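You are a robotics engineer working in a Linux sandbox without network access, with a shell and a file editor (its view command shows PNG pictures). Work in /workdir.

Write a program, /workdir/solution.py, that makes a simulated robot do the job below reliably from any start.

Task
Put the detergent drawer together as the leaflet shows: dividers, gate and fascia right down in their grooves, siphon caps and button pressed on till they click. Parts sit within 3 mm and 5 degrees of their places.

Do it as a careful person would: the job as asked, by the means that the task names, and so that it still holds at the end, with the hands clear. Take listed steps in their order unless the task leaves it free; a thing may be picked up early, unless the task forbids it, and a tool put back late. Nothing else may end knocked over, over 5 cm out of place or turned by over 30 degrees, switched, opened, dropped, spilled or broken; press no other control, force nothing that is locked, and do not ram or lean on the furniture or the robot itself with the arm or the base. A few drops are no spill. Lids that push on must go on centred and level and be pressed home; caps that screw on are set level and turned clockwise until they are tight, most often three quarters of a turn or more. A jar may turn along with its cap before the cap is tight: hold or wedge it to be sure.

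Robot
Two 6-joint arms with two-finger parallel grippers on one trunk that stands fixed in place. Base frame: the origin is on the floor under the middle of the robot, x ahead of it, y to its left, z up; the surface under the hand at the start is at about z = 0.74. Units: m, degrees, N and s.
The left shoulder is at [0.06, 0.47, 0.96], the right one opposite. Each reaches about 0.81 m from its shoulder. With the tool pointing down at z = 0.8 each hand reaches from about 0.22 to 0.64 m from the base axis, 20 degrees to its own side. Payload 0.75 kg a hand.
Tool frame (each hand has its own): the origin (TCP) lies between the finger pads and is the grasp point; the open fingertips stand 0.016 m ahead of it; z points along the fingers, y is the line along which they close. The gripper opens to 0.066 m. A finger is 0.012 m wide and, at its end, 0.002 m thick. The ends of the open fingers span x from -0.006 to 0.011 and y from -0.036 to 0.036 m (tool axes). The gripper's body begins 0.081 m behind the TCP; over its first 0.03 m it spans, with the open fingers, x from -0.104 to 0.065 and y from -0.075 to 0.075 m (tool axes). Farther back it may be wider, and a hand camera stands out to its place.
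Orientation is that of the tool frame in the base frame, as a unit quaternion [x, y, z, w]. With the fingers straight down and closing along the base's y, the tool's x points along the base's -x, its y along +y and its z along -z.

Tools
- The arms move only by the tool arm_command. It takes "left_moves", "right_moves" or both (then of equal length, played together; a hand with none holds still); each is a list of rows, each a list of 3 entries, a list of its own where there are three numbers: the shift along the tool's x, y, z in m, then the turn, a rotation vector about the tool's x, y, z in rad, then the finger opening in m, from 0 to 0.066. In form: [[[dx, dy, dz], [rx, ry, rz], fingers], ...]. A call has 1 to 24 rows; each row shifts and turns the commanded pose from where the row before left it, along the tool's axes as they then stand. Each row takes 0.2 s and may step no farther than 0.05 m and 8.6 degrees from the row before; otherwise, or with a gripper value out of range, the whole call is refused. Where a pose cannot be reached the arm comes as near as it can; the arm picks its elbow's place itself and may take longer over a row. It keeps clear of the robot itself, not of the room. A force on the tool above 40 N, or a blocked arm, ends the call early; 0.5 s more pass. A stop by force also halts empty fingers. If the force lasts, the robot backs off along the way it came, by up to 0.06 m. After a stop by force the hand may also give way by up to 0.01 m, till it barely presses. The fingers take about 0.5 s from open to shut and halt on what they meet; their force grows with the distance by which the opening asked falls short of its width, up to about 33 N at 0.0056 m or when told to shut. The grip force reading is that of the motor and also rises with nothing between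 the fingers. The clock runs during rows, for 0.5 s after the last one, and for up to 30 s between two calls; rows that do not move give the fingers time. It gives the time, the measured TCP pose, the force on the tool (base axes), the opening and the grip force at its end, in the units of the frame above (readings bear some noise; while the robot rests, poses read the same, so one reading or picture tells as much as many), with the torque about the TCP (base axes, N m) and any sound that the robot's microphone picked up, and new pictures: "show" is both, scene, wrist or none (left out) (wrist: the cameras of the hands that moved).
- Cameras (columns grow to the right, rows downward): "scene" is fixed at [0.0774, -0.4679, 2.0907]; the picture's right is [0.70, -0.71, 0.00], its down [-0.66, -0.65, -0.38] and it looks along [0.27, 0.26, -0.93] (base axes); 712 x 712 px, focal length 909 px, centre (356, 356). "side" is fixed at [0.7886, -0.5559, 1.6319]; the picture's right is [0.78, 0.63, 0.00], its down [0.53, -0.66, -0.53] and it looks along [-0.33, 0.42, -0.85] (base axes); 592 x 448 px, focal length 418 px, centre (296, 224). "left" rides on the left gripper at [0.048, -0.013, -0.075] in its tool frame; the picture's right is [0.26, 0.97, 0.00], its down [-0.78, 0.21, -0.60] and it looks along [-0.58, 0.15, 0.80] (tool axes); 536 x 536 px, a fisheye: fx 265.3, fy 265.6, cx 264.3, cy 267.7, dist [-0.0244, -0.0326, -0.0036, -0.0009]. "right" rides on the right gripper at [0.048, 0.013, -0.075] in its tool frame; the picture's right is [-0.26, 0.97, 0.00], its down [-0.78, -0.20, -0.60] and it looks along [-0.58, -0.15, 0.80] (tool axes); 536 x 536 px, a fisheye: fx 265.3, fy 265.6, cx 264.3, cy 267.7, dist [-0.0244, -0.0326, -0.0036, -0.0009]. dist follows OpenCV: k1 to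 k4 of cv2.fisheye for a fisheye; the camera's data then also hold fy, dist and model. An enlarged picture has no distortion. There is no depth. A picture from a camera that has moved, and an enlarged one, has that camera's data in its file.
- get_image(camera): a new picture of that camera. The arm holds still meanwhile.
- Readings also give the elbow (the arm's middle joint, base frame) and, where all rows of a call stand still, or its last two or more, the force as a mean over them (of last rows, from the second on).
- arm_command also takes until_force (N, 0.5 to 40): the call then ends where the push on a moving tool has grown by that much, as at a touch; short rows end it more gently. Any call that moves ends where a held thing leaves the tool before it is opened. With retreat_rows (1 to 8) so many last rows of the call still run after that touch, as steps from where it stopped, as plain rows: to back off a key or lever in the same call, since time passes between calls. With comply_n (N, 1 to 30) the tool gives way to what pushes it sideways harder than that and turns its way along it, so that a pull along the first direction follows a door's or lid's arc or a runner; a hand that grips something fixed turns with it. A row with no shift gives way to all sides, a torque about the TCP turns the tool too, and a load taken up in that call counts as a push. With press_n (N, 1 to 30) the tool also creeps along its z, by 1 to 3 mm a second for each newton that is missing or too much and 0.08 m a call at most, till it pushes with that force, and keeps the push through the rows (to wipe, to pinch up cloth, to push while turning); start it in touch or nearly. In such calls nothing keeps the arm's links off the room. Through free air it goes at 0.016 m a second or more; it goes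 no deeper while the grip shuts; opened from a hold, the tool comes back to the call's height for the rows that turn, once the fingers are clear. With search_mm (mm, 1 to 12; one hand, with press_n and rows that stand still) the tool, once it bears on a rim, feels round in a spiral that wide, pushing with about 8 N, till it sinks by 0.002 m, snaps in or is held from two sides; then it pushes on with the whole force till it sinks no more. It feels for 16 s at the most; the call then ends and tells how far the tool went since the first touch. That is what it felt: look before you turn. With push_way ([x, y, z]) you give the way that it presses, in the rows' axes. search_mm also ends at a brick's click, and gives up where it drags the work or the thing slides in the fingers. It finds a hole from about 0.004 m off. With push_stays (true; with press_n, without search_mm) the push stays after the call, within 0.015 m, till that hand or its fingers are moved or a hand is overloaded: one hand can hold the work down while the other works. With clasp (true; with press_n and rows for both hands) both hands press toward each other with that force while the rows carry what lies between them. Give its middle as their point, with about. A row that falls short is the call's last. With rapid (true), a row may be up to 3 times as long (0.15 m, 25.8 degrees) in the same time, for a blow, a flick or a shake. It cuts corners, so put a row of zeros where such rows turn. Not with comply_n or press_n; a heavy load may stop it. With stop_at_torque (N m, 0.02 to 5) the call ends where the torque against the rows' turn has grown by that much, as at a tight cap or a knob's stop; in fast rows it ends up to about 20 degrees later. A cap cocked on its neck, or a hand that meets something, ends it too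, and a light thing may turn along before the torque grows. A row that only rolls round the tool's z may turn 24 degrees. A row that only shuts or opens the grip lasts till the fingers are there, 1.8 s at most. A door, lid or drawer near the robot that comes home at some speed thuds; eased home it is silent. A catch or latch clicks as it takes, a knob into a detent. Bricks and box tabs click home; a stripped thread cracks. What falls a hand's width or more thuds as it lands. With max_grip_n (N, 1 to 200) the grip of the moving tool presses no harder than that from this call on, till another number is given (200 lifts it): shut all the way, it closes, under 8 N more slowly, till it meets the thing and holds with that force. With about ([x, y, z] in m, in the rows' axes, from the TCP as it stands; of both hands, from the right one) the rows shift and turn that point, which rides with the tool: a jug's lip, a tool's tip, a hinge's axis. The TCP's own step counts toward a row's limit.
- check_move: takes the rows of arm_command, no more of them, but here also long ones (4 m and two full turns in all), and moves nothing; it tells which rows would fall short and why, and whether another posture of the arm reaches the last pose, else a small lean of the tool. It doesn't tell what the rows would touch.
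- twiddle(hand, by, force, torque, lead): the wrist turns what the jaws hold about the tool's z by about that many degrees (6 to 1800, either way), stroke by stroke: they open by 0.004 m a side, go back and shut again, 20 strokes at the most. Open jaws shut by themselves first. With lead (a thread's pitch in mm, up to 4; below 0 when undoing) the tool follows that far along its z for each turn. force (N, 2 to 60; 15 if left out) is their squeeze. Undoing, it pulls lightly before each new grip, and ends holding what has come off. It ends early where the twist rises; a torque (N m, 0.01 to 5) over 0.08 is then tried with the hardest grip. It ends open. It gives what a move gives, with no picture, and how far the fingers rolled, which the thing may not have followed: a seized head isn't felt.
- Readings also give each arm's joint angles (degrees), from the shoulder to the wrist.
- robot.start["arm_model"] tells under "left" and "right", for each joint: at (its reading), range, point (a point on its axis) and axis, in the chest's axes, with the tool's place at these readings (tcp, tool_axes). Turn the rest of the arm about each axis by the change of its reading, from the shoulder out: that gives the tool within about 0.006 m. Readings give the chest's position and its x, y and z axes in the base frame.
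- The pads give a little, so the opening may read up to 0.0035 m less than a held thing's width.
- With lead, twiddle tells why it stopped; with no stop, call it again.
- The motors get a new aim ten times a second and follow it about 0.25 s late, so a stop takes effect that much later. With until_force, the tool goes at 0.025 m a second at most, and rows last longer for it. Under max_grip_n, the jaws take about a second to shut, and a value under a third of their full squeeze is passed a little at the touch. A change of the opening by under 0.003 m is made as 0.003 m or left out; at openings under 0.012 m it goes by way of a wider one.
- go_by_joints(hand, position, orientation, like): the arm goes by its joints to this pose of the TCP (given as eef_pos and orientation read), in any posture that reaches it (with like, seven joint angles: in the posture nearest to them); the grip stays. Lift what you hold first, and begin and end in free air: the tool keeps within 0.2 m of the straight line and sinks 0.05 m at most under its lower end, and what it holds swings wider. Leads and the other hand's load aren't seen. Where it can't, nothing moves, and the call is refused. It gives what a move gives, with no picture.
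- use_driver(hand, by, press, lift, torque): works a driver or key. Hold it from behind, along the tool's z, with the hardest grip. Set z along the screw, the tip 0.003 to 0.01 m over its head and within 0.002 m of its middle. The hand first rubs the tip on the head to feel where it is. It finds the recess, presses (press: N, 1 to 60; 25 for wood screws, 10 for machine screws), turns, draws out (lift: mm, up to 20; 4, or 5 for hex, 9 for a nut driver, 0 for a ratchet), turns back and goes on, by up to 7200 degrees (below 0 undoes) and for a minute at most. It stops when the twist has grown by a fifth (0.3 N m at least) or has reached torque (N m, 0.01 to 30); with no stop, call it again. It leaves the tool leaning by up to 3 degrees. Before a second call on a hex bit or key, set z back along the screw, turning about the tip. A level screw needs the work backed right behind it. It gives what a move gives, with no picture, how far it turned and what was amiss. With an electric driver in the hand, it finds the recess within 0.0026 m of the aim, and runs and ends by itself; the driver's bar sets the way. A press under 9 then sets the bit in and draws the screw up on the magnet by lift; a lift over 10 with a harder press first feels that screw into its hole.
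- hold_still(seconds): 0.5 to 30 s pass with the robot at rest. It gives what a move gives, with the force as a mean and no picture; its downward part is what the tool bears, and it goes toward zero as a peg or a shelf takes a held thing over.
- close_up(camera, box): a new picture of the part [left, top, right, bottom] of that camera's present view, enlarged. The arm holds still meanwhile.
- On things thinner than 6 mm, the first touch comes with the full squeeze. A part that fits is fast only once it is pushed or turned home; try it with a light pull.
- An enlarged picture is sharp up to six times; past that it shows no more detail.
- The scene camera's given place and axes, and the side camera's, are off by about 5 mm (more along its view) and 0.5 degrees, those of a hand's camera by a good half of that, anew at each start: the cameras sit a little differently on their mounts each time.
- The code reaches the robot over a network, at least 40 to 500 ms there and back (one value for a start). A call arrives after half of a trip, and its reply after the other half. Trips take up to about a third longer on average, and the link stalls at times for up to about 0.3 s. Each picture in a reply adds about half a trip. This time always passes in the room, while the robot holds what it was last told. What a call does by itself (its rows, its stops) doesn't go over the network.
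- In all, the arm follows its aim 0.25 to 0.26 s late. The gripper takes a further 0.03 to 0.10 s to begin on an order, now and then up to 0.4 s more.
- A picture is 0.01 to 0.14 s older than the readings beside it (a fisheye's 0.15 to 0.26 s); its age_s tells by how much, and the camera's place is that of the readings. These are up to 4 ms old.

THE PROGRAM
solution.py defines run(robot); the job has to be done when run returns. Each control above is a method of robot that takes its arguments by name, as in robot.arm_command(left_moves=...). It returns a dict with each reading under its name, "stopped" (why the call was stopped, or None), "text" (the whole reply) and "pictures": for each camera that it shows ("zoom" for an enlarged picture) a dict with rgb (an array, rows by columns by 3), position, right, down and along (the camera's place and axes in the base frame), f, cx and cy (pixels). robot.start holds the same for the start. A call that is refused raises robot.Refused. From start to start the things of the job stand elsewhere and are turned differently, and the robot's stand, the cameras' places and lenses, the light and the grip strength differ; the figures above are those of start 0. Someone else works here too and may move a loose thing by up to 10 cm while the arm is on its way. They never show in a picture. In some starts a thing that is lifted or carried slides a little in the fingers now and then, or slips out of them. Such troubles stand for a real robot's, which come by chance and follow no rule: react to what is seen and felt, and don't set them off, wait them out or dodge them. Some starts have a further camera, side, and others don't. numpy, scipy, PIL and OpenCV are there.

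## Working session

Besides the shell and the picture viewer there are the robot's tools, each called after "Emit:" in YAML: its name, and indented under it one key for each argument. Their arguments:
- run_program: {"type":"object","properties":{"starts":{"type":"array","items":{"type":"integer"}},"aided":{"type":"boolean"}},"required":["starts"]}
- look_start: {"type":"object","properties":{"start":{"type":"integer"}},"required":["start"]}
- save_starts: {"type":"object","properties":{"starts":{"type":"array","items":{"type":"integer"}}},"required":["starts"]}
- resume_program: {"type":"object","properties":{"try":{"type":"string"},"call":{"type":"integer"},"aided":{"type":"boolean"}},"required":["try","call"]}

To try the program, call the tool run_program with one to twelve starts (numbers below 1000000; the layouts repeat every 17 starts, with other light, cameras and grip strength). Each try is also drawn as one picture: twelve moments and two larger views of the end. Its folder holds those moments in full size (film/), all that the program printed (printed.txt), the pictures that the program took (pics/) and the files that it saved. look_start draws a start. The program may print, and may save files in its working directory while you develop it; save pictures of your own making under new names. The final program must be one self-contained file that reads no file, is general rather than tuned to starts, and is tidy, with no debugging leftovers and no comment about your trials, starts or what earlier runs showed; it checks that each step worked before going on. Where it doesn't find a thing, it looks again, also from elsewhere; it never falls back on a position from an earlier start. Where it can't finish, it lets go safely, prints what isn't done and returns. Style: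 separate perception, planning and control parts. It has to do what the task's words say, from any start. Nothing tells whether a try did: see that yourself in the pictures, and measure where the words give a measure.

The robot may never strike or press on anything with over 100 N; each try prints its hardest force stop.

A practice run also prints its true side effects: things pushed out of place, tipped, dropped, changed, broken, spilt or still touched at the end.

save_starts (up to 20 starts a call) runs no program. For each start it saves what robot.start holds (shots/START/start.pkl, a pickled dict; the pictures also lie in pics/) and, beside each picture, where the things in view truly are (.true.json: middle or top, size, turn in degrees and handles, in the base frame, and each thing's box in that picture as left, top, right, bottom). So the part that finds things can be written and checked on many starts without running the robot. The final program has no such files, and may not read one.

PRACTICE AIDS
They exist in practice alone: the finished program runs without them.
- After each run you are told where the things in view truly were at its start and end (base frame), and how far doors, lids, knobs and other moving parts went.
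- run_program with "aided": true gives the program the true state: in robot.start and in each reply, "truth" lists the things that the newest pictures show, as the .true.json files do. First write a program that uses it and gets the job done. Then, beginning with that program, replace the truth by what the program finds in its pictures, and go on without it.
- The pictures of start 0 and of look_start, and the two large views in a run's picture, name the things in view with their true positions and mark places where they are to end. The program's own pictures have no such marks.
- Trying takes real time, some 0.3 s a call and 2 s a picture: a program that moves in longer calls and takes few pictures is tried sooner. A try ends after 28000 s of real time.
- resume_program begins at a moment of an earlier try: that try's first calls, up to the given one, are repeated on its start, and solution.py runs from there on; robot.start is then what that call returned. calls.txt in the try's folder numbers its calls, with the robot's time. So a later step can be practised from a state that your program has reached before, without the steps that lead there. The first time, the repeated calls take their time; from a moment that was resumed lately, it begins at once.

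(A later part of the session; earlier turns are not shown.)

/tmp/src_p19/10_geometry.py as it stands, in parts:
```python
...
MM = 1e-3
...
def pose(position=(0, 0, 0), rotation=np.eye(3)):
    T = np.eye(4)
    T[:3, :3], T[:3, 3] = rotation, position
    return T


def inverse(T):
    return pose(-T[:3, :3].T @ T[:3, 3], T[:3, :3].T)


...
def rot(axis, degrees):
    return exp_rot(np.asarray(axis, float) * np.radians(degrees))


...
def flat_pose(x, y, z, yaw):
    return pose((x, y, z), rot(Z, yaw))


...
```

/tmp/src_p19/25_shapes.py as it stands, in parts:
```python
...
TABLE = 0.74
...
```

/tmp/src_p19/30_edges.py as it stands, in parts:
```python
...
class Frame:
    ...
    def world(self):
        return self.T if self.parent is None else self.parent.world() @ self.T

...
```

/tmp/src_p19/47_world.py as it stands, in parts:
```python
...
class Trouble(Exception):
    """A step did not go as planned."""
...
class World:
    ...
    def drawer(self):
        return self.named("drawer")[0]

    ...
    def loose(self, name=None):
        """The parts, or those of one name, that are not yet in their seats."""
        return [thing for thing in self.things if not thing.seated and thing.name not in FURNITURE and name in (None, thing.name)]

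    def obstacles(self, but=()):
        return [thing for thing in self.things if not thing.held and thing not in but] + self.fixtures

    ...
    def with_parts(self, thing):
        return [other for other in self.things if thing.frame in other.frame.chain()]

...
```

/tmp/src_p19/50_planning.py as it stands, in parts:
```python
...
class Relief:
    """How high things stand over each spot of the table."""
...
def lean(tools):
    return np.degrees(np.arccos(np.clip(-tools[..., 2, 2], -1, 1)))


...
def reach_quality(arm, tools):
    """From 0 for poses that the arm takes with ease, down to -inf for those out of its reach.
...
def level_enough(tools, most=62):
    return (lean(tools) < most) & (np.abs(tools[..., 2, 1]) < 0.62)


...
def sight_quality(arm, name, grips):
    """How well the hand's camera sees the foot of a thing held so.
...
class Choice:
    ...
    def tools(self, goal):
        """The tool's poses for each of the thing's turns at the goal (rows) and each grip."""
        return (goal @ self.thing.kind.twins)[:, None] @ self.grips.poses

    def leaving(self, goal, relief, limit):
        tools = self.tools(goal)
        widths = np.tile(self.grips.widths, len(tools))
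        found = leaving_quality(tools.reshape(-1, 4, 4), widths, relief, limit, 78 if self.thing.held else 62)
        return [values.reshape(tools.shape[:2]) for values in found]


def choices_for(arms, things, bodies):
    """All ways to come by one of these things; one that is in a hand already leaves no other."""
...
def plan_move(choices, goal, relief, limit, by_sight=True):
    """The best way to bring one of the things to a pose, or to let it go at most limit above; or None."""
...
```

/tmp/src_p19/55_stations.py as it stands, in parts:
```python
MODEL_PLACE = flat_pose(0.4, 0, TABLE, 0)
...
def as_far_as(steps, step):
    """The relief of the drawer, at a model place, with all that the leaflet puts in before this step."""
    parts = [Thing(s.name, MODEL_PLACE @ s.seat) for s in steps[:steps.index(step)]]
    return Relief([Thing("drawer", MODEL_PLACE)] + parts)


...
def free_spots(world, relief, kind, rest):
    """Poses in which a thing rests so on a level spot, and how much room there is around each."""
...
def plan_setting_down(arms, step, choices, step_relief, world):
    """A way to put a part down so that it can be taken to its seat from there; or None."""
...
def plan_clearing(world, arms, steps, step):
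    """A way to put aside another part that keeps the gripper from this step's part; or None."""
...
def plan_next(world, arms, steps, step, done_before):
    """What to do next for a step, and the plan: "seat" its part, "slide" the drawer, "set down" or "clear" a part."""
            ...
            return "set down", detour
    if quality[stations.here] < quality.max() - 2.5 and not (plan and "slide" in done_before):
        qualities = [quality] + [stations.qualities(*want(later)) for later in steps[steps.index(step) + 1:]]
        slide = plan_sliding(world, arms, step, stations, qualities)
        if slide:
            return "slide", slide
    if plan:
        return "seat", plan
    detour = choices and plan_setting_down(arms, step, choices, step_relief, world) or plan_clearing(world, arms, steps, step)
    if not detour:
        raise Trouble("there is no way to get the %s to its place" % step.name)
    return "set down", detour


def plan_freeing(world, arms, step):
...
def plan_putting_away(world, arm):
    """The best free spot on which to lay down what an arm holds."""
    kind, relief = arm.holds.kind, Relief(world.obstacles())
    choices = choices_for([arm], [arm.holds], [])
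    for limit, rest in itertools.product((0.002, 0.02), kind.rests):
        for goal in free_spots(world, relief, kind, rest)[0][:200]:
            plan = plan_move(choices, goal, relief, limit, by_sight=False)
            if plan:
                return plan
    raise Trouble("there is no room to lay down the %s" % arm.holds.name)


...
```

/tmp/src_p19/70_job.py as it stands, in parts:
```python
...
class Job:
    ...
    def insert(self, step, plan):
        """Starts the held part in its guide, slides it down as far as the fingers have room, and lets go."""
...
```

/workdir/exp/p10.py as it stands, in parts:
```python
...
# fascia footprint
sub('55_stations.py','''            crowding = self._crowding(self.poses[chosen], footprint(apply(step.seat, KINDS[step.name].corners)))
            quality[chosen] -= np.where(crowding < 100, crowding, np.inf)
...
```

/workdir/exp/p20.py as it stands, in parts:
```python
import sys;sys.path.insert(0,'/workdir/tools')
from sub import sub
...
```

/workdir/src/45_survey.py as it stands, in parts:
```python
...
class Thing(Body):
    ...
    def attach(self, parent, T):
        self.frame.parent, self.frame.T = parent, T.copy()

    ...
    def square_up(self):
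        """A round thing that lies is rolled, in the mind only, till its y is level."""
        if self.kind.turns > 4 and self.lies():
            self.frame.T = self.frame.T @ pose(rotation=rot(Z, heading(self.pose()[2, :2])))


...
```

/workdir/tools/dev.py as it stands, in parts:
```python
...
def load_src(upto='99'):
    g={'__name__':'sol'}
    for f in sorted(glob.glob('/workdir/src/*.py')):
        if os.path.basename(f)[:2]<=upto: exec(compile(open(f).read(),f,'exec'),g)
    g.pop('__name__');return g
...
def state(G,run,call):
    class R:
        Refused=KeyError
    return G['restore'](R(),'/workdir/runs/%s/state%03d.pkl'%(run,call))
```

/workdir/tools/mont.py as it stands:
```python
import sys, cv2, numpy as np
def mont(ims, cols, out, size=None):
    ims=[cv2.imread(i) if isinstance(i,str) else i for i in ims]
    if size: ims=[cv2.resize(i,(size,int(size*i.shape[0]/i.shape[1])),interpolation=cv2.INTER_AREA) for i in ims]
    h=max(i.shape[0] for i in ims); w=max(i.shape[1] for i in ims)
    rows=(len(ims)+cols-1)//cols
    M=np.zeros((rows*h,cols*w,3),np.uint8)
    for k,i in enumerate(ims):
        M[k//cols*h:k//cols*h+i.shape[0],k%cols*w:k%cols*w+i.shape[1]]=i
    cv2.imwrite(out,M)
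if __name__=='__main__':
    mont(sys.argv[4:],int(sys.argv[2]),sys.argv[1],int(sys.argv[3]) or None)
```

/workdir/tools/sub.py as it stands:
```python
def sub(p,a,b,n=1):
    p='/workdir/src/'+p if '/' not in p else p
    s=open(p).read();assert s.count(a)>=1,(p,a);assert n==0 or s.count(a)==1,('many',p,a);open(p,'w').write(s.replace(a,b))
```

View /workdir/view/a.png

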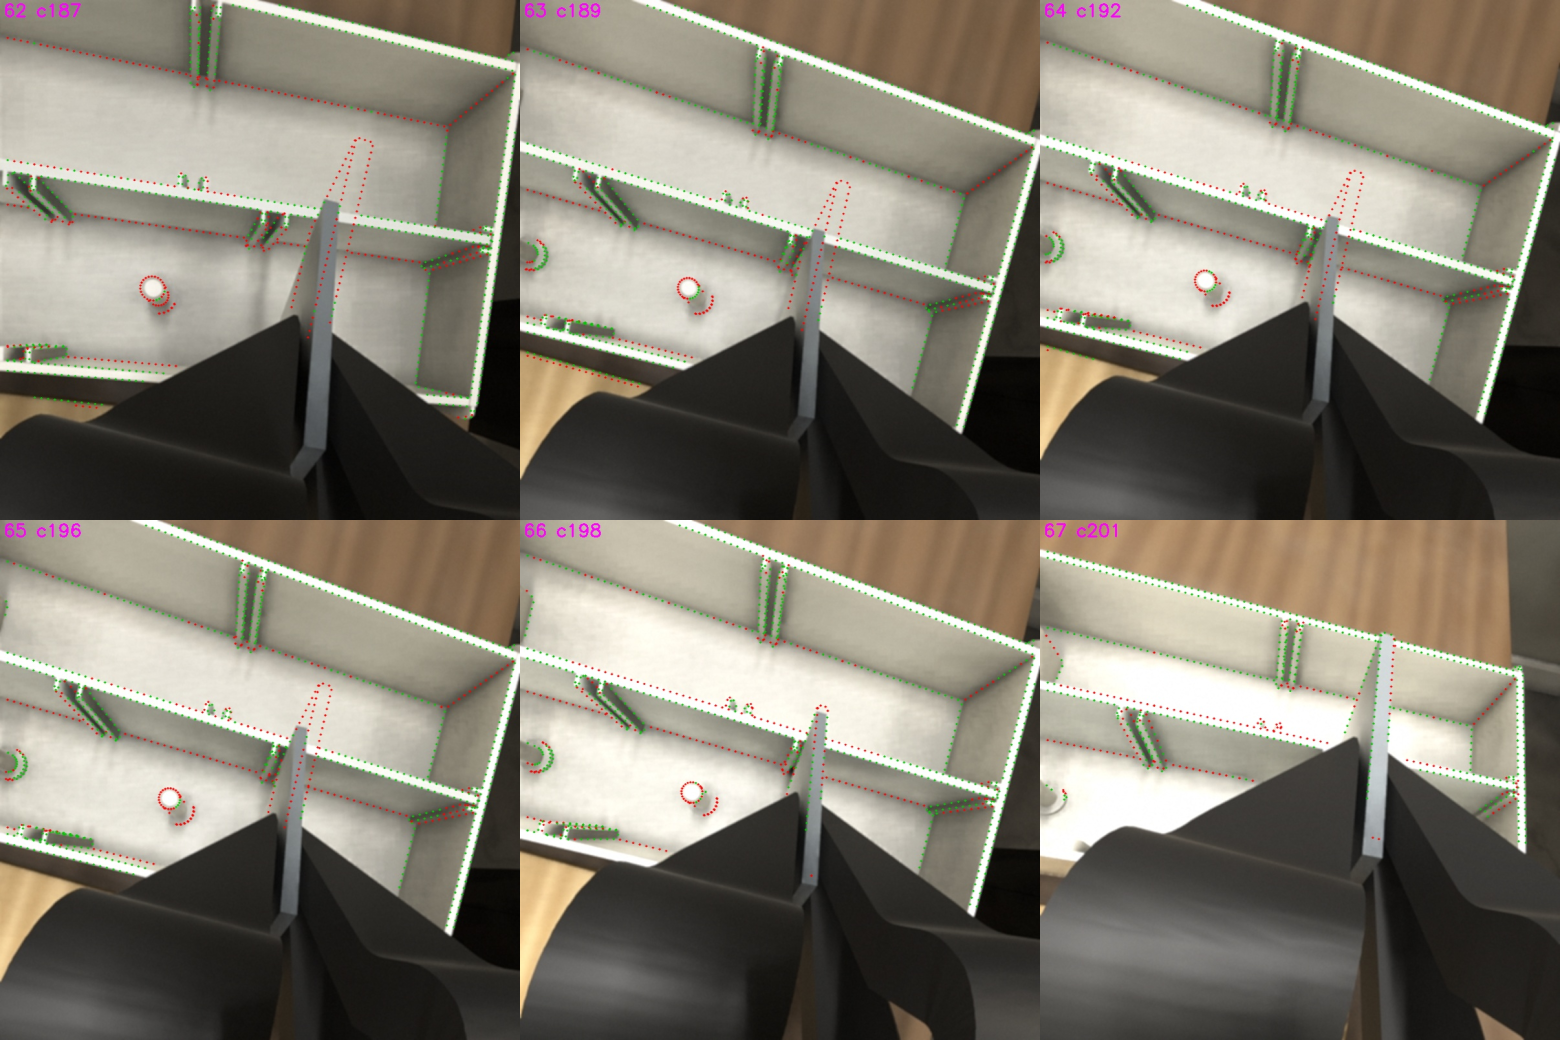

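```bash
cd /workdir && cat exp/entries.py; python3 exp/entries.py 037; python3 exp/entries.py 038; python3 exp/entries.py 039; cat src/40_cameras.py
```

```text
import sys,re,glob,numpy as np,collections
np.set_printoptions(precision=1,suppress=True,linewidth=200)
tot=collections.defaultdict(lambda:[0,0,0])
for run in sorted(sum([glob.glob('runs/%s*'%a) for a in sys.argv[1:]],[])):
    try: L=open(run+'/notes.txt').read().splitlines()
    except: continue
    name=None;att=[];cur=None
    def flush(ok):
        global att
        if att:
            tot[name][0]+=1;tot[name][1]+=len(att)==1 and ok;tot[name][2]+=ok
            if len(att)>1 or not ok or len(att[0])>3: print(run[5:],name,'OK' if ok else 'FAIL',' | '.join(' '.join('%.1f,%.1f'%(-r[2],-r[5]) for r in a[1:]) for a in att))
        att=[]
    for l in L:
        m=re.match(r'\[\d+ \d+s\] (.*)',l)
        if not m: continue
        t=m.group(1)
        if t.startswith('next'): flush(False);name=re.match(r'next ([a-z ]+?) (None|-?\d)',t).group(1)
        elif t.startswith('rel'):
            r=np.array(t[t.index('[')+1:t.index(']')].split(),float)
            if r[2]>20 and min(r[2],r[5])>20: att.append([r]);
            elif att:
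                if r[2]>1.5 and len(att[-1])==1: att[-1][0]=r
                else: att[-1].append(r)
        elif t.startswith('checkpoint released'): flush(True)
        elif t.startswith('TROUBLE'): flush(False);print(run[5:],'   T:',t[8:],l.split(']')[0][1:])
print(dict(tot))
037_start52 short divider OK -1.3,-6.2 -2.7,-7.3 5.1,0.3 4.4,-0.3 4.7,-0.3 4.8,-0.7 | 5.9,1.3 5.5,1.0 5.2,0.3 4.8,-0.2 | 0.0,-4.7 -2.5,-6.8 5.9,1.5 6.0,1.4 5.4,0.3 4.8,-0.6 | 7.5,2.8 41.8,42.1
037_start52 short divider OK 5.8,1.2 5.1,0.7 5.3,0.1 5.3,0.1 | 5.4,0.8 5.9,1.1 5.5,0.6 5.5,-0.2 | 6.2,2.6 43.6,43.3
037_start52 gate OK 1.8,-1.3 1.3,-2.3 | 2.4,-2.3 2.2,-2.0 | 6.7,2.1 41.8,42.3
037_start52    T: the button is not where it was 434 924s
037_start52    T: the button is not where it was 450 964s
037_start52    T: the button is not where it was 474 1017s
037_start52 button OK 0.7,0.7 0.1,0.1 | 1.1,1.1 0.8,0.8 | -0.2,-0.2 -0.1,-0.1 | 0.5,0.5 0.4,0.4 | 2.7,2.7 5.6,5.6
037_start55 long divider FAIL -1.4,-5.0 -4.6,-9.1 -0.0,3.9 -0.4,5.8 -0.2,8.0 -0.4,9.4 | -0.2,-6.5 -0.1,-4.4 | -0.1,-7.2 -0.1,-5.3 | -1.3,-7.8 0.0,-6.1 0.0,-5.0 | -0.3,-6.5 -4.5,-10.4 0.2,-4.6 0.0,-4.2 | -0.6,-5.4 -0.1,-5.3 0.0,-4.2 | -0.4,-6.1 0.2,-5.9 -0.1,-5.1 | 0.2,-4.3 0.1,-1.3
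037_start55    T: the long divider does not enter its guide 151 230s
037_start55 long divider FAIL 0.4,3.5 0.4,6.2 0.3,11.7 0.1,20.8 | 0.3,0.6 0.4,8.7 0.4,13.1 5.0,17.1 -1.6,47.0 | 1.8,2.7 | -1.2,4.7 2.4,8.5 2.2,35.9 | -1.5,-4.2 | 4.2,-3.0 3.2,-1.7 3.3,-2.0 | 
037_start55    T: the drawer is not where it was 308 473s
037_start55    T: there is no way to get the long divider to its place 324 481s
037_start55    T: there is no way to get the long divider to its place 338 481s
037_start55    T: there is no way to get the long divider to its place 347 481s
037_start55    T: there is no room to lay down the long divider 356 481s
037_start55    T: there is no room to lay down the long divider 365 481s
037_start55    T: there is no room to lay down the long divider 379 481s
037_start57 short divider OK 5.0,0.3 5.6,0.9 5.2,0.2 4.6,-0.5 | 4.7,-0.4 5.4,0.3 4.7,-0.6 4.4,-1.0 | 1.9,-3.2 1.9,-3.1 | 5.9,1.6 39.8,39.8
037_start57 short divider OK 5.3,1.3 5.6,1.9 44.1,43.6
037_start57 gate OK 4.1,-0.5 4.6,-0.0 4.5,-0.4 4.3,-0.1 | 4.7,0.3 5.2,0.7 5.3,0.7 5.6,0.9 | 4.8,0.4 4.7,0.7 5.1,0.8 6.0,1.0 | 0.6,-3.8 0.8,-4.2 | 2.1,-2.6 3.3,-1.2 4.1,-0.4 4.6,0.1 | 1.8,-3.1 2.6,-2.6 2.7,-2.7 | -1.4,-6.0 -2.6,-7.0 6.3,2.1 43.6,43.4
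037_start58 short divider OK 3.5,-1.1 4.5,-0.3 4.3,-0.7 4.2,-0.8 | 4.9,0.5 5.4,1.1 6.1,1.6 43.1,43.1
037_start58 gate OK 5.3,1.3 5.1,0.6 4.5,-0.5 3.8,-0.7 | 7.4,3.3 42.3,42.4
037_start58    T: the fingers do not get to the button 462 878s
037_start58 button OK -0.9,-0.9 -1.7,-1.7 -4.6,-4.6 -1.9,-1.9 -4.2,-4.2 -1.6,-1.6 1.5,1.5 10.5,10.5
037_start58 fascia OK 13.3,5.2 | 12.9,5.9 | -0.2,-0.6 -0.2,-0.3 | 0.5,-0.5 0.4,-0.0 | -1.0,1.4 -0.9,2.0 | 13.7,3.2 46.3,43.7
037_start61 long divider OK -1.0,-11.7 -3.4,-10.1 10.2,4.6 41.8,40.6
037_start62 gate OK 3.0,-2.2 3.4,-1.9 3.5,-1.9 | 5.3,-0.3 6.1,0.2 6.1,0.1 6.1,-0.0 | 5.7,0.8 6.7,1.5 6.4,0.6 6.1,0.5 | -0.4,-5.9 0.3,-5.1 | 6.8,1.6 39.0,39.8
037_start62 cap FAIL -0.2,-0.2 -0.1,-0.1 | -0.1,-0.1 -0.1,-0.1 | -0.2,-0.2 -0.2,-0.2 | 0.1,0.1 0.1,0.1 | -1.2,-1.2 -0.1,-0.1 -0.1,-0.1 | -0.1,-0.1 -0.1,-0.1 | -1.3,-1.3 -0.3,-0.3 -0.2,-0.2 | 0.2,0.2 0.3,0.3
037_start62    T: the cap does not enter its guide 411 739s
037_start62 cap FAIL -0.4,-0.4 -0.2,-0.2 | -0.3,-0.3 -0.3,-0.3 | -0.3,-0.3 -0.2,-0.2 | -0.2,-0.2 -0.1,-0.1 | -0.2,-0.2 0.1,0.1 | -0.1,-0.1 -0.2,-0.2 | -0.1,-0.1 0.0,0.0 | 0.0,0.0 0.0,0.0
037_start62    T: the cap does not enter its guide 597 1029s
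037_start62 cap FAIL 0.0,0.0 0.1,0.1 | -0.1,-0.1 0.1,0.1 | -0.2,-0.2 -0.2,-0.2 | -0.1,-0.1 0.0,0.0 | -0.2,-0.2 -0.0,-0.0 | -0.2,-0.2 -0.0,-0.0 | -0.2,-0.2 -0.2,-0.2 | 0.1,0.1 0.1,0.1
037_start62    T: the cap does not enter its guide 779 1295s
037_start62 cap FAIL 0.1,0.1 0.2,0.2 | 0.1,0.1 0.0,0.0 | -0.1,-0.1 0.0,0.0 | 0.2,0.2 0.1,0.1 | 0.2,0.2 0.1,0.1 | 0.2,0.2 0.2,0.2 | -1.3,-1.3 -0.1,-0.1 -0.0,-0.0 | 0.2,0.2 0.2,0.2
037_start62    T: the cap does not enter its guide 958 1563s
037_start62 cap FAIL 0.1,0.1 0.2,0.2 | 0.1,0.1 0.2,0.2 | 0.1,0.1 0.2,0.2 | 0.3,0.3 0.3,0.3 | 0.3,0.3 0.3,0.3 | 0.1,0.1 0.2,0.2 | 0.0,0.0 0.1,0.1 | -0.4,-0.4 -0.3,-0.3
037_start62    T: the cap does not enter its guide 1139 1848s
037_start67    T: the fingers missed the short divider 82 182s
037_start67    T: the fascia is not right down 515 1048s
037_start67    T: the fascia is not right down 570 1139s
{'long divider': [9, 7, 7], 'short divider': [14, 10, 14], 'gate': [7, 3, 7], 'cap': [17, 12, 12], 'cover': [6, 6, 6], 'button': [6, 5, 6], 'fascia': [6, 5, 6]}
038_start55 cap OK 0.9,0.9 7.4,7.4 12.5,12.5
038_start55    T: the fascia is not where it was 407 775s
038_start62 long divider OK 8.4,0.8 9.0,0.6 | -0.8,-8.5 8.6,0.7 | 7.7,0.2 7.5,-0.6 | -1.3,-8.7 5.1,-3.0 | 8.6,1.3 9.2,0.9 | 8.3,2.5 42.5,43.5
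038_start67 short divider OK -1.5,-6.1 4.9,0.7 4.2,0.2 5.0,1.0 4.7,0.8 | 4.8,0.4 5.3,1.2 5.4,1.0 6.2,1.8 43.5,42.4
038_start67 cap OK 0.8,0.8 7.1,7.1 16.8,16.8
038_start67    T: the cover is not where it was 371 743s
038_start69 fascia OK 13.7,5.2 | 13.7,4.3 | 13.1,3.8 | 13.0,3.6 46.1,42.5
038_start74 short divider OK 5.3,-0.2 4.9,-0.9 5.6,-0.2 5.5,-0.5 | 4.6,-0.4 5.1,0.0 5.0,-0.2 4.6,-0.8 | 2.0,-2.8 2.1,-2.7 | 6.6,1.6 41.1,41.0
038_start74    T: the left arm was stopped: stopped in row 6 (left hand): the held thing left the tool; the commanded pose is now the measured one 138 286s
038_start74 short divider OK 5.6,1.1 6.2,1.7 42.9,42.9
038_start74 gate OK 1.4,-3.4 3.9,-0.8 4.2,-0.4 4.7,-0.2 | 5.5,1.2 5.3,1.2 6.6,2.0 42.3,42.5
038_start74    T: the fingers missed the button 403 860s
038_start74    T: the fingers do not get to the button 426 913s
038_start74    T: the fingers missed the button 456 976s
038_start80 short divider OK 6.1,1.4 5.5,0.5 5.3,0.2 6.5,1.1 | 5.3,1.3 5.4,0.6 6.3,1.4 6.4,1.2 | -0.8,-5.7 -3.9,-8.7 1.3,-2.9 1.4,-3.0 | 0.1,-7.4 -2.5,-6.2 5.2,2.4 40.1,38.4
038_start80 gate OK 6.1,1.0 7.2,1.8 43.2,43.1
038_start80 button OK 5.2,5.2 | 5.5,5.5 8.8,8.8
038_start81 long divider OK -1.3,-7.3 8.6,2.3 43.8,42.0
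038_start81 gate OK 5.6,1.2 6.4,1.3 6.3,1.8 42.5,42.1
038_start81    T: the button is not where it was 380 716s
038_start81    T: the button is not where it was 437 840s
038_start81    T: the button is not where it was 465 893s
038_start82 short divider FAIL 2.0,-3.6 2.2,-3.6 | 5.7,1.1 5.6,0.9 5.2,1.0 4.7,0.5 | -1.4,-6.3 6.1,0.3 5.4,-1.2 | 0.4,-4.8 0.5,-5.1 | 1.2,-4.0 1.9,-3.7 | 5.3,0.6 4.9,-0.5 5.7,-0.1 6.1,-0.5 | -1.4,-5.8 -2.4,-6.8 4.1,-0.8 4.3,-0.8 4.2,-0.9 4.0,-1.2 | -0.2,-3.2 -0.7,-2.9
038_start82    T: the short divider does not enter its guide 220 423s
038_start82 short divider OK -0.1,-5.1 -0.5,-5.3 -1.8,-6.6 5.7,0.6 6.2,0.4 5.9,-0.2 | -0.5,-5.0 6.1,1.4 6.4,1.6 38.3,39.1
038_start82 cap OK 1.1,1.1 2.7,2.7 25.6,25.6
038_start82 button OK 1.4,1.4 1.4,1.4 | -1.2,-1.2 -2.9,-2.9 2.2,2.2 2.5,2.5
{'long divider': [8, 7, 8], 'short divider': [17, 12, 16], 'gate': [8, 7, 8], 'cap': [16, 16, 16], 'cover': [8, 8, 8], 'button': [8, 6, 8], 'fascia': [8, 7, 8]}
039_start100    T: the cap is not where it was 273 621s
039_start100 fascia OK 10.1,1.2 12.5,3.7 46.0,45.6
039_start101 short divider FAIL 6.6,0.7 8.1,1.8 12.1,13.2 | 8.0,0.4 | 9.0,4.1 16.7,17.2 | 6.5,1.4 6.9,2.1 | 6.7,1.3 8.6,3.1 15.6,15.9 | 17.6,-6.3 | 
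039_start101    T: the short divider is not the right way round in the fingers 201 431s
039_start101    T: there is no way to get the short divider to its place 211 444s
039_start101    T: there is no way to get the short divider to its place 220 444s
039_start101    T: there is no way to get the short divider to its place 229 444s
039_start101    T: there is no way to get the short divider to its place 236 444s
039_start101    T: there is no way to get the short divider to its place 243 444s
039_start101    T: there is no room to lay down the short divider 250 444s
039_start101    T: there is no room to lay down the short divider 257 444s
039_start101    T: there is no room to lay down the short divider 266 444s
039_start86    T: the left arm cannot go that way 87 180s
039_start89 short divider OK 7.1,1.3 9.3,4.8 43.0,42.6
039_start89 gate OK -1.4,-5.9 5.0,0.1 4.5,0.2 5.8,0.6 6.3,0.7 | 6.2,1.1 7.9,2.8 41.8,42.5
039_start92 cap OK 1.1,1.1 8.1,8.1 9.7,9.7
039_start96 gate OK 4.8,0.2 5.0,0.2 4.7,-0.3 4.5,-0.7 | 4.7,-0.5 7.4,2.3 44.2,44.1
039_start97    T: the right arm was stopped: stopped in row 10 (right hand): the held thing left the tool; the commanded pose is now the measured one 35 79s
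039_start97 short divider OK -0.6,-5.4 4.7,-0.3 5.2,-0.1 5.2,-0.6 5.9,-0.5 | 4.7,-0.0 5.7,0.6 5.9,0.4 6.3,0.6 | 5.9,1.1 5.9,0.6 6.0,0.3 6.9,1.0 | 4.8,0.2 5.5,0.4 5.7,0.4 6.1,0.2 | 6.3,1.6 40.9,41.1
039_start97    T: the cap is not where it was 364 756s
039_start98 short divider OK -1.1,-5.7 8.1,4.1 42.4,42.6
039_start98 gate OK -1.2,-5.9 7.0,2.3 42.9,42.8
{'long divider': [8, 8, 8], 'short divider': [15, 13, 14], 'gate': [7, 5, 7], 'cap': [14, 14, 14], 'cover': [7, 7, 7], 'button': [7, 7, 7], 'fascia': [7, 7, 7]}
# ======================================================================================
# Perception: cameras
# ======================================================================================

def camera_pose(picture):
    u, _, vt = np.linalg.svd(np.c_[picture["right"], picture["down"], picture["along"]])
    return pose(picture["position"], u @ vt)


class FixedCamera:
    """A camera in the room; stitches enlarged pictures into one sharp view of a region."""

    def __init__(self, robot, name):
        self.robot, self.name = robot, name
        self.frame = Frame(camera_pose(robot.start["pictures"][name]), spread=(4, 4, 9, 0.4, 0.4, 0.1))

    def view(self, region, zoom=3):
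        """A view of the convex region spanned by these points."""
        picture = self.robot.get_image(camera=self.name)["pictures"][self.name]
        whole = View(picture, self.frame)
        wanted = np.zeros(whole.rgb.shape[:2], np.uint8)
        cv2.fillConvexPoly(wanted, cv2.convexHull(np.round(whole.project(region)).astype(np.int32)), 1)
        canvas = cv2.resize(whole.rgb, None, fx=zoom, fy=zoom, interpolation=cv2.INTER_CUBIC).astype(np.float32)
        sharp = dict(f=picture["f"] * zoom, cx=picture["cx"] * zoom, cy=picture["cy"] * zoom)
        width, height = whole.size // zoom + 2
        rows = np.flatnonzero(wanted.any(1))
        for top in self._starts(rows, height, whole.size[1]):
            columns = np.flatnonzero(wanted[top:top + height].any(0))
            for left in self._starts(columns, width, whole.size[0]):
                part = [int(v) for v in (left, top, left + width, top + height)]
                self._paste(canvas, sharp, self.robot.close_up(camera=self.name, box=part)["pictures"]["zoom"])
        return View(dict(sharp, rgb=canvas), self.frame)

    @staticmethod
    def _starts(indices, size, limit):
        if not len(indices):
            return []
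        count = (indices[-1] - indices[0]) // size + 1
        first = (indices[0] + indices[-1] + 1 - count * size) // 2
        return np.clip(first + size * np.arange(count), 0, limit - size)

    @staticmethod
    def _paste(canvas, camera, tile):
        """Lays a tile on the canvas; a tile that is exposed for longer only adds its fine detail."""
        scale = camera["f"] / tile["f"]
        corner = np.array([camera["cx"], camera["cy"]]) - scale * np.array([tile["cx"], tile["cy"]])
        low = np.maximum(np.ceil(corner), 0).astype(int)
        high = np.minimum(corner + scale * np.array(tile["rgb"].shape[1::-1]), canvas.shape[1::-1]).astype(int)
        warp = np.c_[np.eye(2) * scale, corner - low + (scale - 1) / 2]
        patch = cv2.warpAffine(tile["rgb"].astype(np.float32), warp, tuple(int(v) for v in high - low),
                               flags=cv2.INTER_CUBIC, borderMode=cv2.BORDER_REPLICATE)
        old = canvas[low[1]:high[1], low[0]:high[0]]
        patch = np.maximum(patch, 0) + 1
        gain = np.median((old[::5, ::5] + 1) / patch[::5, ::5], axis=(0, 1))
        if gain.mean() < 1:
            gain = cv2.GaussianBlur(old + 1, (0, 0), 3) / cv2.GaussianBlur(patch, (0, 0), 3)
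        old[:] = patch * gain


class HandCamera:
    """The fisheye on a gripper; it is used through its enlarged, undistorted pictures."""

    FIELD = 190

    def __init__(self, robot, side, tool_frame, reading):
        self.robot, self.side = robot, side
        self.lens = robot.start["pictures"][side]
        self.nominal = inverse(reading) @ camera_pose(self.lens)
        self.frame = Frame(self.nominal, tool_frame, spread=(3, 3, 3, 0.35, 0.35, 0.35))

    def _fisheye(self, points):
        local = apply(inverse(self.frame.world()), points)
        angle = np.minimum(np.arctan2(norm(local[:, :2], axis=1), local[:, 2]), 1.2)[:, None]
        radius = angle * (1 + (self.lens["dist"] * angle ** np.array([2, 4, 6, 8])).sum(1, keepdims=True))
        return unit(local[:, :2]) * radius * self.lens["f"]

    def view(self, points, width):
        """A view that takes in these points as far as it can."""
        pixels = np.clip(self._fisheye(points), -270, 270)
        half = np.clip(np.ptp(pixels, axis=0).max() / 2 + 30, 50, self.FIELD)
        middle = (pixels.min(0) + pixels.max(0)) / 2
        while norm(np.abs(middle) + half) > self.FIELD * np.sqrt(2) + 1:
            middle, half = middle * 0.97, max(half * 0.99, 50)
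        middle = middle + (self.lens["cx"], self.lens["cy"])
        part = [int(v) for v in np.clip(np.r_[middle - half, middle + half], 0, 535)]
        picture = self.robot.close_up(camera=self.side, box=part)["pictures"]["zoom"]
        view = View(picture, self.frame)
        view.blockers = [Body(finger_shapes(width), self.frame.parent)]
        return view

    def find_mount(self, views, widths):
        """Places the camera on the tool by the outlines of the fingers in these views."""
        tool, groups = self.frame.parent, []
        for reach in (0.009, 0.005, 0.002, 0.001):
            groups = []
            for view, width in zip(views, widths):
                view.blockers = []
                fingers = Body(solids("finger", *(finger_corners(side, width / 2 / MM) for side in (-1, 1))), tool)
                for edges in lay_out([view], [fingers], [], 6, reach):
                    edges.weight = edges.weight * edges.outline * (edges.points[:, 2] > -0.02)
                    groups.append(edges)
            settle(groups, [self.frame], (0.5, 0.5, 0.4, 0.3, 0.2, 0.15))
        score = sum((g.weight * g.support(1.5)).sum() for g in groups) / sum(g.weight.sum() for g in groups)
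        note("mount", self.side, round(score, 2), difference(self.nominal, self.frame.T) / MM_DEG)  #DEV
        if score < 0.4:
            self.frame.T = self.nominal
        return score >= 0.4
```

```bash
cd /workdir && cat > exp/p21.py <<'EOF'
import sys;sys.path.insert(0,'/workdir/tools')
from sub import sub
sub('55_stations.py','''    """The best free spot on which to lay down what an arm holds."""
    kind, relief = arm.holds.kind, Relief(world.obstacles())
    choices = choices_for([arm], [arm.holds], [])
    for limit, rest in itertools.product((0.002, 0.02), kind.rests):
        for goal in free_spots(world, relief, kind, rest)[0][:200]:
            plan = plan_move(choices, goal, relief, limit, by_sight=False)
            if plan:
                return plan
    raise Trouble("there is no room to lay down the %s" % arm.holds.name)
''','''    """The best free spot on which to put what an arm holds; askew if it has turned too far between the pads."""
    kind, relief = arm.holds.kind, Relief(world.obstacles())
    choices, closing = choices_for([arm], [arm.holds], []), arm.holds.frame.T[1, :3]
    offers = []
    for tilt, rest in itertools.product(range(-180, 180, 15), kind.rests):
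        R = rest @ rot(closing, tilt)
        tool = pose(rotation=R) @ inverse(arm.holds.frame.T)
        offers += [(abs(tilt) + lean(tool) / 2, R)] * int(level_enough(tool, 50))
    for limit, (_, R) in itertools.product((0.002, 0.02), sorted(offers, key=lambda offer: offer[0])):
        goals, quality = free_spots(world, relief, kind, R)
        quality += reach_quality(arm, goals @ inverse(arm.holds.frame.T))
        for row in np.argsort(-quality)[:20]:
            plan = plan_move(choices, goals[row], relief, limit, by_sight=False)
            if plan:
                return plan
    raise Trouble("there is no room to lay down the %s" % arm.holds.name)
''')
sub('55_stations.py','''    detour = choices and plan_setting_down(arms, step, choices, step_relief, world) or plan_clearing(world, arms, steps, step)
    if not detour:
''','''    detour = choices and plan_setting_down(arms, step, choices, step_relief, world)
    if not detour and choices and choices[0].thing.held:
        detour = plan_putting_away(world, choices[0].arm)
    detour = detour or plan_clearing(world, arms, steps, step)
    if not detour:
''')
EOF
python3 exp/p21.py; cat src/10_geometry.py | sed -n 1,80p; cat src/20_kinematics.py src/35_calibration.py; python3 exp/dry.py 039_start101:211
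```

```text
# ======================================================================================
# Geometry
# ======================================================================================

MM = 1e-3
MM_DEG = np.repeat([MM, np.radians(1)], 3)
X, Y, Z = np.eye(3)


def pose(position=(0, 0, 0), rotation=np.eye(3)):
    T = np.eye(4)
    T[:3, :3], T[:3, 3] = rotation, position
    return T


def inverse(T):
    return pose(-T[:3, :3].T @ T[:3, 3], T[:3, :3].T)


def exp_rot(vector):
    return cv2.Rodrigues(np.asarray(vector, float))[0]


def log_rot(R):
    return Rotation.from_matrix(R).as_rotvec()


def rot(axis, degrees):
    return exp_rot(np.asarray(axis, float) * np.radians(degrees))


def apply(T, points):
    return np.asarray(points, float) @ T[:3, :3].T + T[:3, 3]


def shifted(T, shift):
    return pose(T[:3, 3] + shift, T[:3, :3])


def turned(T, R, about):
    """T turned by R about a point, both given in the frame that T is given in."""
    return pose(about + R @ (T[:3, 3] - about), R @ T[:3, :3])


def nudged(T, step):
    """T moved by a shift and a rotation vector along its own axes."""
    return T @ pose(step[:3], exp_rot(step[3:]))


def difference(A, B):
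    """The step that nudges A onto B."""
    D = inverse(A) @ B
    return np.r_[D[:3, 3], log_rot(D[:3, :3])]


def gap(A, B):
    """Distance (m) and angle (degrees) between two poses."""
    step = difference(A, B)
    return norm(step[:3]), np.degrees(norm(step[3:]))


def between(A, B, share):
    return nudged(A, share * difference(A, B))


def unit(v):
    return v / (norm(v, axis=-1, keepdims=True) + 1e-12)


def ramp(value, low, high):
    return np.clip((value - low) / (high - low), 0, 1)


def wrap(degrees):
    return (degrees + 180.0) % 360.0 - 180.0


def heading(v):
    return np.degrees(np.arctan2(v[1], v[0]))

# ======================================================================================
# The arm's joints
# ======================================================================================

class Kinematics:
    """One arm: turn, shoulder, elbow, forearm roll, wrist and tool roll, in radians."""

    def __init__(self, model, chest):
        points = np.array(model["point"]) + chest
        self.shoulder = points[1]
        upper = points[3] - points[1]
        self.upper, self.fore = norm(upper), norm(points[5] - points[3])
        self.hand = norm(np.array(model["tcp"]) + chest - points[5])
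        outward = np.cross(model["axis"][1], Z)
        self.bend = np.arctan2(upper @ outward, upper[2]) - np.radians(model["at"][1])
        self.limits = np.radians(np.delete(model["range"], 2, axis=0))
        sense = np.sign(model["axis"][0][2])
        self.sense = np.array([sense, 1, 1, sense, 1, sense])

    def from_reading(self, angles):
        return np.radians(np.delete(angles, 2)) * self.sense

    def links(self, q):
        """The tool's pose, and a point and the direction of each joint's axis."""
        base = exp_rot(Z * q[0])
        elbow = self.shoulder + self.upper * (base @ exp_rot(Y * (q[1] + self.bend)))[:, 2]
        forearm = base @ exp_rot(Y * (q[1] + q[2]))
        wrist = elbow + self.fore * forearm[:, 2]
        rolled = forearm @ exp_rot(Z * q[3])
        R = rolled @ exp_rot(Y * q[4]) @ exp_rot(Z * q[5])
        points = np.array([self.shoulder, self.shoulder, elbow, wrist, wrist, wrist])
        axes = np.array([Z, base[:, 1], base[:, 1], forearm[:, 2], rolled[:, 1], R[:, 2]])
        return pose(wrist + self.hand * R[:, 2], R), points, axes

    def forward(self, q):
        return self.links(q)[0]

    def jacobian(self, q):
        """Nudge of the tool for a turn of each joint."""
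        T, points, axes = self.links(q)
        return np.c_[np.cross(axes, T[:3, 3] - points) @ T[:3, :3], axes @ T[:3, :3]].T

    def solve(self, T):
        """Joint angles for poses (..., 4, 4); out of reach the arm is stretched toward them."""
        R = T[..., :3, :3]
        wrist = T[..., :3, 3] - self.hand * R[..., 2] - self.shoulder
        turn = np.arctan2(wrist[..., 1], wrist[..., 0])
        reach = np.minimum(norm(wrist, axis=-1), self.upper + self.fore - 0.002)
        slant = np.arctan2(np.hypot(wrist[..., 0], wrist[..., 1]), wrist[..., 2])
        spare = (self.upper ** 2 - self.fore ** 2) / reach
        upper = slant - np.arccos(np.clip((reach + spare) / (2 * self.upper), -1, 1))
        fore = slant + np.arccos(np.clip((reach - spare) / (2 * self.fore), -1, 1))
        c, s, cf, sf = np.cos(turn), np.sin(turn), np.cos(fore), np.sin(fore)
        forearm = np.stack([np.stack([c * cf, s * cf, -sf], -1), np.stack([-s, c, 0 * c], -1),
                            np.stack([c * sf, s * sf, cf], -1)], -2)
        W = forearm @ R
        return np.stack([turn, upper - self.bend, fore - upper + self.bend,
                         np.arctan2(W[..., 1, 2], W[..., 0, 2]), np.arccos(np.clip(W[..., 2, 2], -1, 1)),
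                         np.arctan2(W[..., 2, 1], -W[..., 2, 0])], -1)

    def slack(self, q, straightest=14):
        """Degrees to the nearest joint limit, stretched elbow or straight wrist."""
        room = np.minimum(q - self.limits[:, 0], self.limits[:, 1] - q)
        elbow = (q[..., 2] - self.bend - np.radians(10)) / 2
        wrist = q[..., 4] - np.radians(straightest)
        return np.degrees(np.minimum(np.minimum(room.min(-1), elbow), wrist))
class Calibration:
    """Learns where a tool truly is, given its readings, from what its camera sees.

    The error is a sum of joint offsets, offsets fixed in the room and in the tool, a part that
    drifts as the posture changes, and play, which any small move may change.
    """

    STEADY = np.r_[np.radians([1.0, 1.2, 1.5, 3.0, 3.0, 3.0]), [0.012, 0.012, 0.008], np.radians([0.7] * 3),
                   np.full(3, 0.003), np.radians([0.7] * 3)]
    DRIFT = np.r_[np.full(3, 0.0018), np.radians([0.6] * 3)]
    PLAY = np.r_[np.full(3, 0.0006), np.radians([0.3] * 3)]

    def __init__(self, kinematics, q):
        self.kinematics, self.q = kinematics, q
        self.state = np.zeros(30)
        self.covariance = np.diag(np.r_[self.STEADY, self.DRIFT, self.PLAY] ** 2)

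    def _fading(self, q):
        way = np.degrees(norm(q - self.q))
        return np.r_[np.ones(18), np.full(6, np.exp(-way / 60)), np.full(6, np.exp(-way / 1.5))]

    def _basis(self, q):
        R = self.kinematics.forward(q)[:3, :3]
        room = np.kron(np.eye(2), R.T)
        J = self.kinematics.jacobian(q)
        return np.hstack([J, room, np.eye(6), room, room])

    def error(self, q):
        return self._basis(q) @ (self.state * self._fading(q))

    def true_pose(self, q):
        return nudged(self.kinematics.forward(q), self.error(q))

    def joints_for(self, T):
        """The joint readings at which the tool truly stands at T."""
        q = self.kinematics.solve(T)
        for _ in range(5):
            q = self.kinematics.solve(T @ inverse(nudged(np.eye(4), self.error(q))))
        return q

    def rough_joints_for(self, tools):
        """Like joints_for, for many poses at once, and by the steady part of the error alone."""
        poses = tools @ inverse(nudged(np.eye(4), self.state[12:18]))
        poses[:, :3, 3] -= self.state[6:9]
        poses[:, :3, :3] = exp_rot(-self.state[9:12]) @ poses[:, :3, :3]
        return self.kinematics.solve(poses) - self.state[:6]

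    def move_to(self, q):
        fading = self._fading(q)
        fresh = np.r_[np.zeros(18), self.DRIFT, self.PLAY] ** 2 * (1 - fading ** 2)
        self.state = self.state * fading
        self.covariance = self.covariance * np.outer(fading, fading) + np.diag(fresh)
        self.q = q

    def uncertainty(self):
        A = self._basis(self.q)
        return A @ self.covariance @ A.T

    def learn(self, T, covariance):
        """Takes in a fit of the tool's pose that began from this calibration's own belief."""
        A, prior = self._basis(self.q), self.uncertainty()
        gain = self.covariance @ A.T @ np.linalg.inv(prior)
        self.state = self.state + gain @ (difference(self.kinematics.forward(self.q), T) - A @ self.state)
        self.covariance = self.covariance - 0.97 * gain @ (prior - covariance) @ gain.T
039_start101:211 sh:D2 sh:3 ga:3 ca:6 ca:DS4 co:3 bu:DDDDDDDDDD FAIL LOOP 184
```

```bash
cd /workdir && cat > /tmp/t.py <<'EOF'
import sys,time;sys.path.insert(0,'tools')
from dev import *
G=load_src();globals().update(G)
J,ex=state(G,'039_start101',211);w=J.world
for arm in J.arms: arm.snags=[]
G['note']=print
for f in ('plan_next','plan_sliding'): globals()[f].__globals__['note']=print
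for step in J.steps:
    if step.done: continue
    done=[]
    while len(done)<4:
        what,plan=plan_next(w,J.arms,J.steps,step,done);done.append(what);t=plan.thing
        print(what,t.name,plan.arm.side,round(plan.quality,1),t.pose()[:3,3],t.pose()[:3,2],'->',plan.goal[:3,3],plan.goal[:3,2])
        if what=='slide': t.frame.T=plan.goal
        elif what!='seat': t.attach(None,plan.goal);t.square_up();t.grip=plan.arm.holds=None
        else: t.attach(w.drawer.frame,inverse(w.drawer.pose())@plan.goal);t.seated=step.done=True;t.grip=plan.arm.holds=None;break
    if step.name=='button':
        print(w.drawer.pose());break
EOF
python3 /tmp/t.py
```

```text
next short divider None -inf best -inf
set down short divider left -1.1 [0.05 0.2  1.05] [0.04 0.94 0.35] -> [0.3  0.29 0.75] [-0.    0.5   0.87]
next short divider -1.5 -1.8 best -1.5
seat short divider left -1.5 [0.3  0.29 0.75] [-0.    0.5   0.87] -> [ 0.36 -0.03  0.74] [-0. -0.  1.]
next short divider -2.7 -2.9 best -2.7
seat short divider left -2.7 [0.5  0.05 0.75] [-0.01 -0.02  1.  ] -> [ 0.43 -0.03  0.74] [-0. -0.  1.]
next gate -2.7 -2.7 best -1.7
seat gate left -2.7 [0.4  0.09 0.75] [-0.   -0.01  1.  ] -> [ 0.38 -0.09  0.74] [-0. -0.  1.]
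next cap -6.4 -5.5 best -4.6
seat cap right -6.4 [ 0.32 -0.34  0.75] [-0.23  0.97  0.02] -> [ 0.39 -0.03  0.75] [-0. -0.  1.]
next cap -12.3 -13.5 best -11.6
set down cap right -2.5 [ 0.36 -0.43  0.76] [-0.98  0.18 -0.01] -> [ 0.47 -0.21  0.75] [-0. -1.  0.]
next cap -6.8 -inf best -3.7
  station [ 0.38 -0.13] 59 -4.2 -4.0
slide drawer right -7.1 [ 0.39 -0.06  0.74] [-0. -0.  1.] -> [ 0.38 -0.13  0.74] [0. 0. 1.]
next cap -4.0 -4.2 best -3.7
seat cap right -4.0 [ 0.47 -0.21  0.75] [-0. -1.  0.] -> [ 0.39 -0.06  0.75] [0. 0. 1.]
next cover -2.5 -2.5 best -2.1
seat cover right -2.5 [ 0.45 -0.44  0.75] [0.05 0.01 1.  ] -> [ 0.37 -0.09  0.78] [0. 0. 1.]
next button None -inf best -inf
set down button right -1.3 [ 0.35 -0.54  0.76] [-0.19 -0.98 -0.08] -> [ 0.53 -0.23  0.75] [-0.71  0.71  0.  ]
next button None -inf best -2.7
  station [ 0.38 -0.13] -91 -2.8 -inf
  station [ 0.47 -0.1 ] -171 -3.3 -inf
  station [ 0.42 -0.09] -1 -6.3 -inf
  station [ 0.44 -0.13] -101 -5.5 -inf
  station [ 0.39 -0.12] -51 -3.9 -inf
  station [ 0.38 -0.13] 89 -6.3 -inf
  station [ 0.41 -0.15] -131 -7.1 -inf
  station [ 0.39 -0.1 ] 149 -6.3 -inf
  station [ 0.39 -0.13] -161 -6.2 -inf
  station [ 0.45 -0.09] 159 -5.7 -inf
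  station [ 0.48 -0.1 ] -1 -8.6 -inf
  station [ 0.38 -0.13] -121 -7.1 -inf
set down button right -1.0 [ 0.53 -0.23  0.75] [-0.71  0.71  0.  ] -> [ 0.53 -0.23  0.75] [-0.71  0.71  0.  ]
next button None -inf best -2.7
  station [ 0.38 -0.13] -91 -2.8 -inf
  station [ 0.47 -0.1 ] -171 -3.3 -inf
  station [ 0.42 -0.09] -1 -6.3 -inf
  station [ 0.44 -0.13] -101 -5.5 -inf
  station [ 0.39 -0.12] -51 -3.9 -inf
  station [ 0.38 -0.13] 89 -6.3 -inf
  station [ 0.41 -0.15] -131 -7.1 -inf
  station [ 0.39 -0.1 ] 149 -6.3 -inf
  station [ 0.39 -0.13] -161 -6.2 -inf
  station [ 0.45 -0.09] 159 -5.7 -inf
  station [ 0.48 -0.1 ] -1 -8.6 -inf
  station [ 0.38 -0.13] -121 -7.1 -inf
set down button right -1.0 [ 0.53 -0.23  0.75] [-0.71  0.71  0.  ] -> [ 0.53 -0.23  0.75] [-0.71  0.71  0.  ]
next button None -inf best -2.7
  station [ 0.38 -0.13] -91 -2.8 -inf
  station [ 0.47 -0.1 ] -171 -3.3 -inf
  station [ 0.42 -0.09] -1 -6.3 -inf
  station [ 0.44 -0.13] -101 -5.5 -inf
  station [ 0.39 -0.12] -51 -3.9 -inf
  station [ 0.38 -0.13] 89 -6.3 -inf
  station [ 0.41 -0.15] -131 -7.1 -inf
  station [ 0.39 -0.1 ] 149 -6.3 -inf
  station [ 0.39 -0.13] -161 -6.2 -inf
  station [ 0.45 -0.09] 159 -5.7 -inf
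  station [ 0.48 -0.1 ] -1 -8.6 -inf
  station [ 0.38 -0.13] -121 -7.1 -inf
set down button right -1.0 [ 0.53 -0.23  0.75] [-0.71  0.71  0.  ] -> [ 0.53 -0.23  0.75] [-0.71  0.71  0.  ]
[[ 0.52 -0.85  0.    0.38]
 [ 0.85  0.52  0.   -0.13]
 [ 0.    0.    1.    0.74]
 [ 0.    0.    0.    1.  ]]
```

```bash
cd /workdir && sed -i 's/while len(done)<4/while len(done)<(1 if step.name=="button" else 4)/' /tmp/t.py && cat >> /tmp/t.py <<'EOF'
w.drawer.frame.T=flat_pose(.38,-.13,TABLE,-91)
for nm,obs in (('any',w.obstacles(but=w.with_parts(w.drawer))),('all',w.obstacles())):
  for c in choices_for(J.arms,w.loose('button'),obs):
    for rn,rel,goal in (('real',Relief(w.obstacles()),w.drawer.pose()@step.seat),('model',as_far_as(J.steps,step),MODEL_PLACE@step.seat)):
        l=c.leaving(goal,rel,step.release)[0];print(nm,c.arm.side,rn,len(c.quality),np.isfinite(l).sum(),np.isfinite(l+sight_quality(c.arm,'button',c.grips)).sum(),np.isfinite(l+sight_quality(c.arm,'button',c.grips)+reach_quality(c.arm,c.tools(w.drawer.pose()@step.seat))).sum())
for t in w.things: print(t.name,t.seated,t.pose()[:3,3],t.frame.T[:3,3]/MM if t.seated else '')
EOF
python3 /tmp/t.py | tail -24
```

```text
seat cover right -2.5 [ 0.45 -0.44  0.75] [0.05 0.01 1.  ] -> [ 0.37 -0.09  0.78] [0. 0. 1.]
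next button None -inf best -inf
set down button right -1.3 [ 0.35 -0.54  0.76] [-0.19 -0.98 -0.08] -> [ 0.53 -0.23  0.75] [-0.71  0.71  0.  ]
[[ 0.52 -0.85  0.    0.38]
 [ 0.85  0.52  0.   -0.13]
 [ 0.    0.    1.    0.74]
 [ 0.    0.    0.    1.  ]]
any right real 86 42 42 42
any right model 86 49 49 49
all right real 38 0 0 0
all right model 38 0 0 0
drawer False [ 0.38 -0.13  0.74] 
long divider True [ 0.38 -0.13  0.74] [0. 0. 4.]
siphon board False [ 0.44 -0.44  0.74] 
divider board False [0.46 0.12 0.74] 
short divider True [ 0.41 -0.09  0.74] [-36.    28.25   4.  ]
leaflet False [ 0.72 -0.24  0.74] 
cover True [ 0.41 -0.17  0.78] [38.   28.25 42.  ]
gate True [ 0.35 -0.12  0.74] [-10.   -28.25   4.  ]
cap True [ 0.41 -0.21  0.75] [75. 28.  6.]
cap True [ 0.41 -0.13  0.75] [ 1. 28.  6.]
button False [ 0.53 -0.23  0.75] 
fascia False [0.46 0.22 0.75] 
short divider True [ 0.41 -0.17  0.74] [38.   28.25  4.  ]
```

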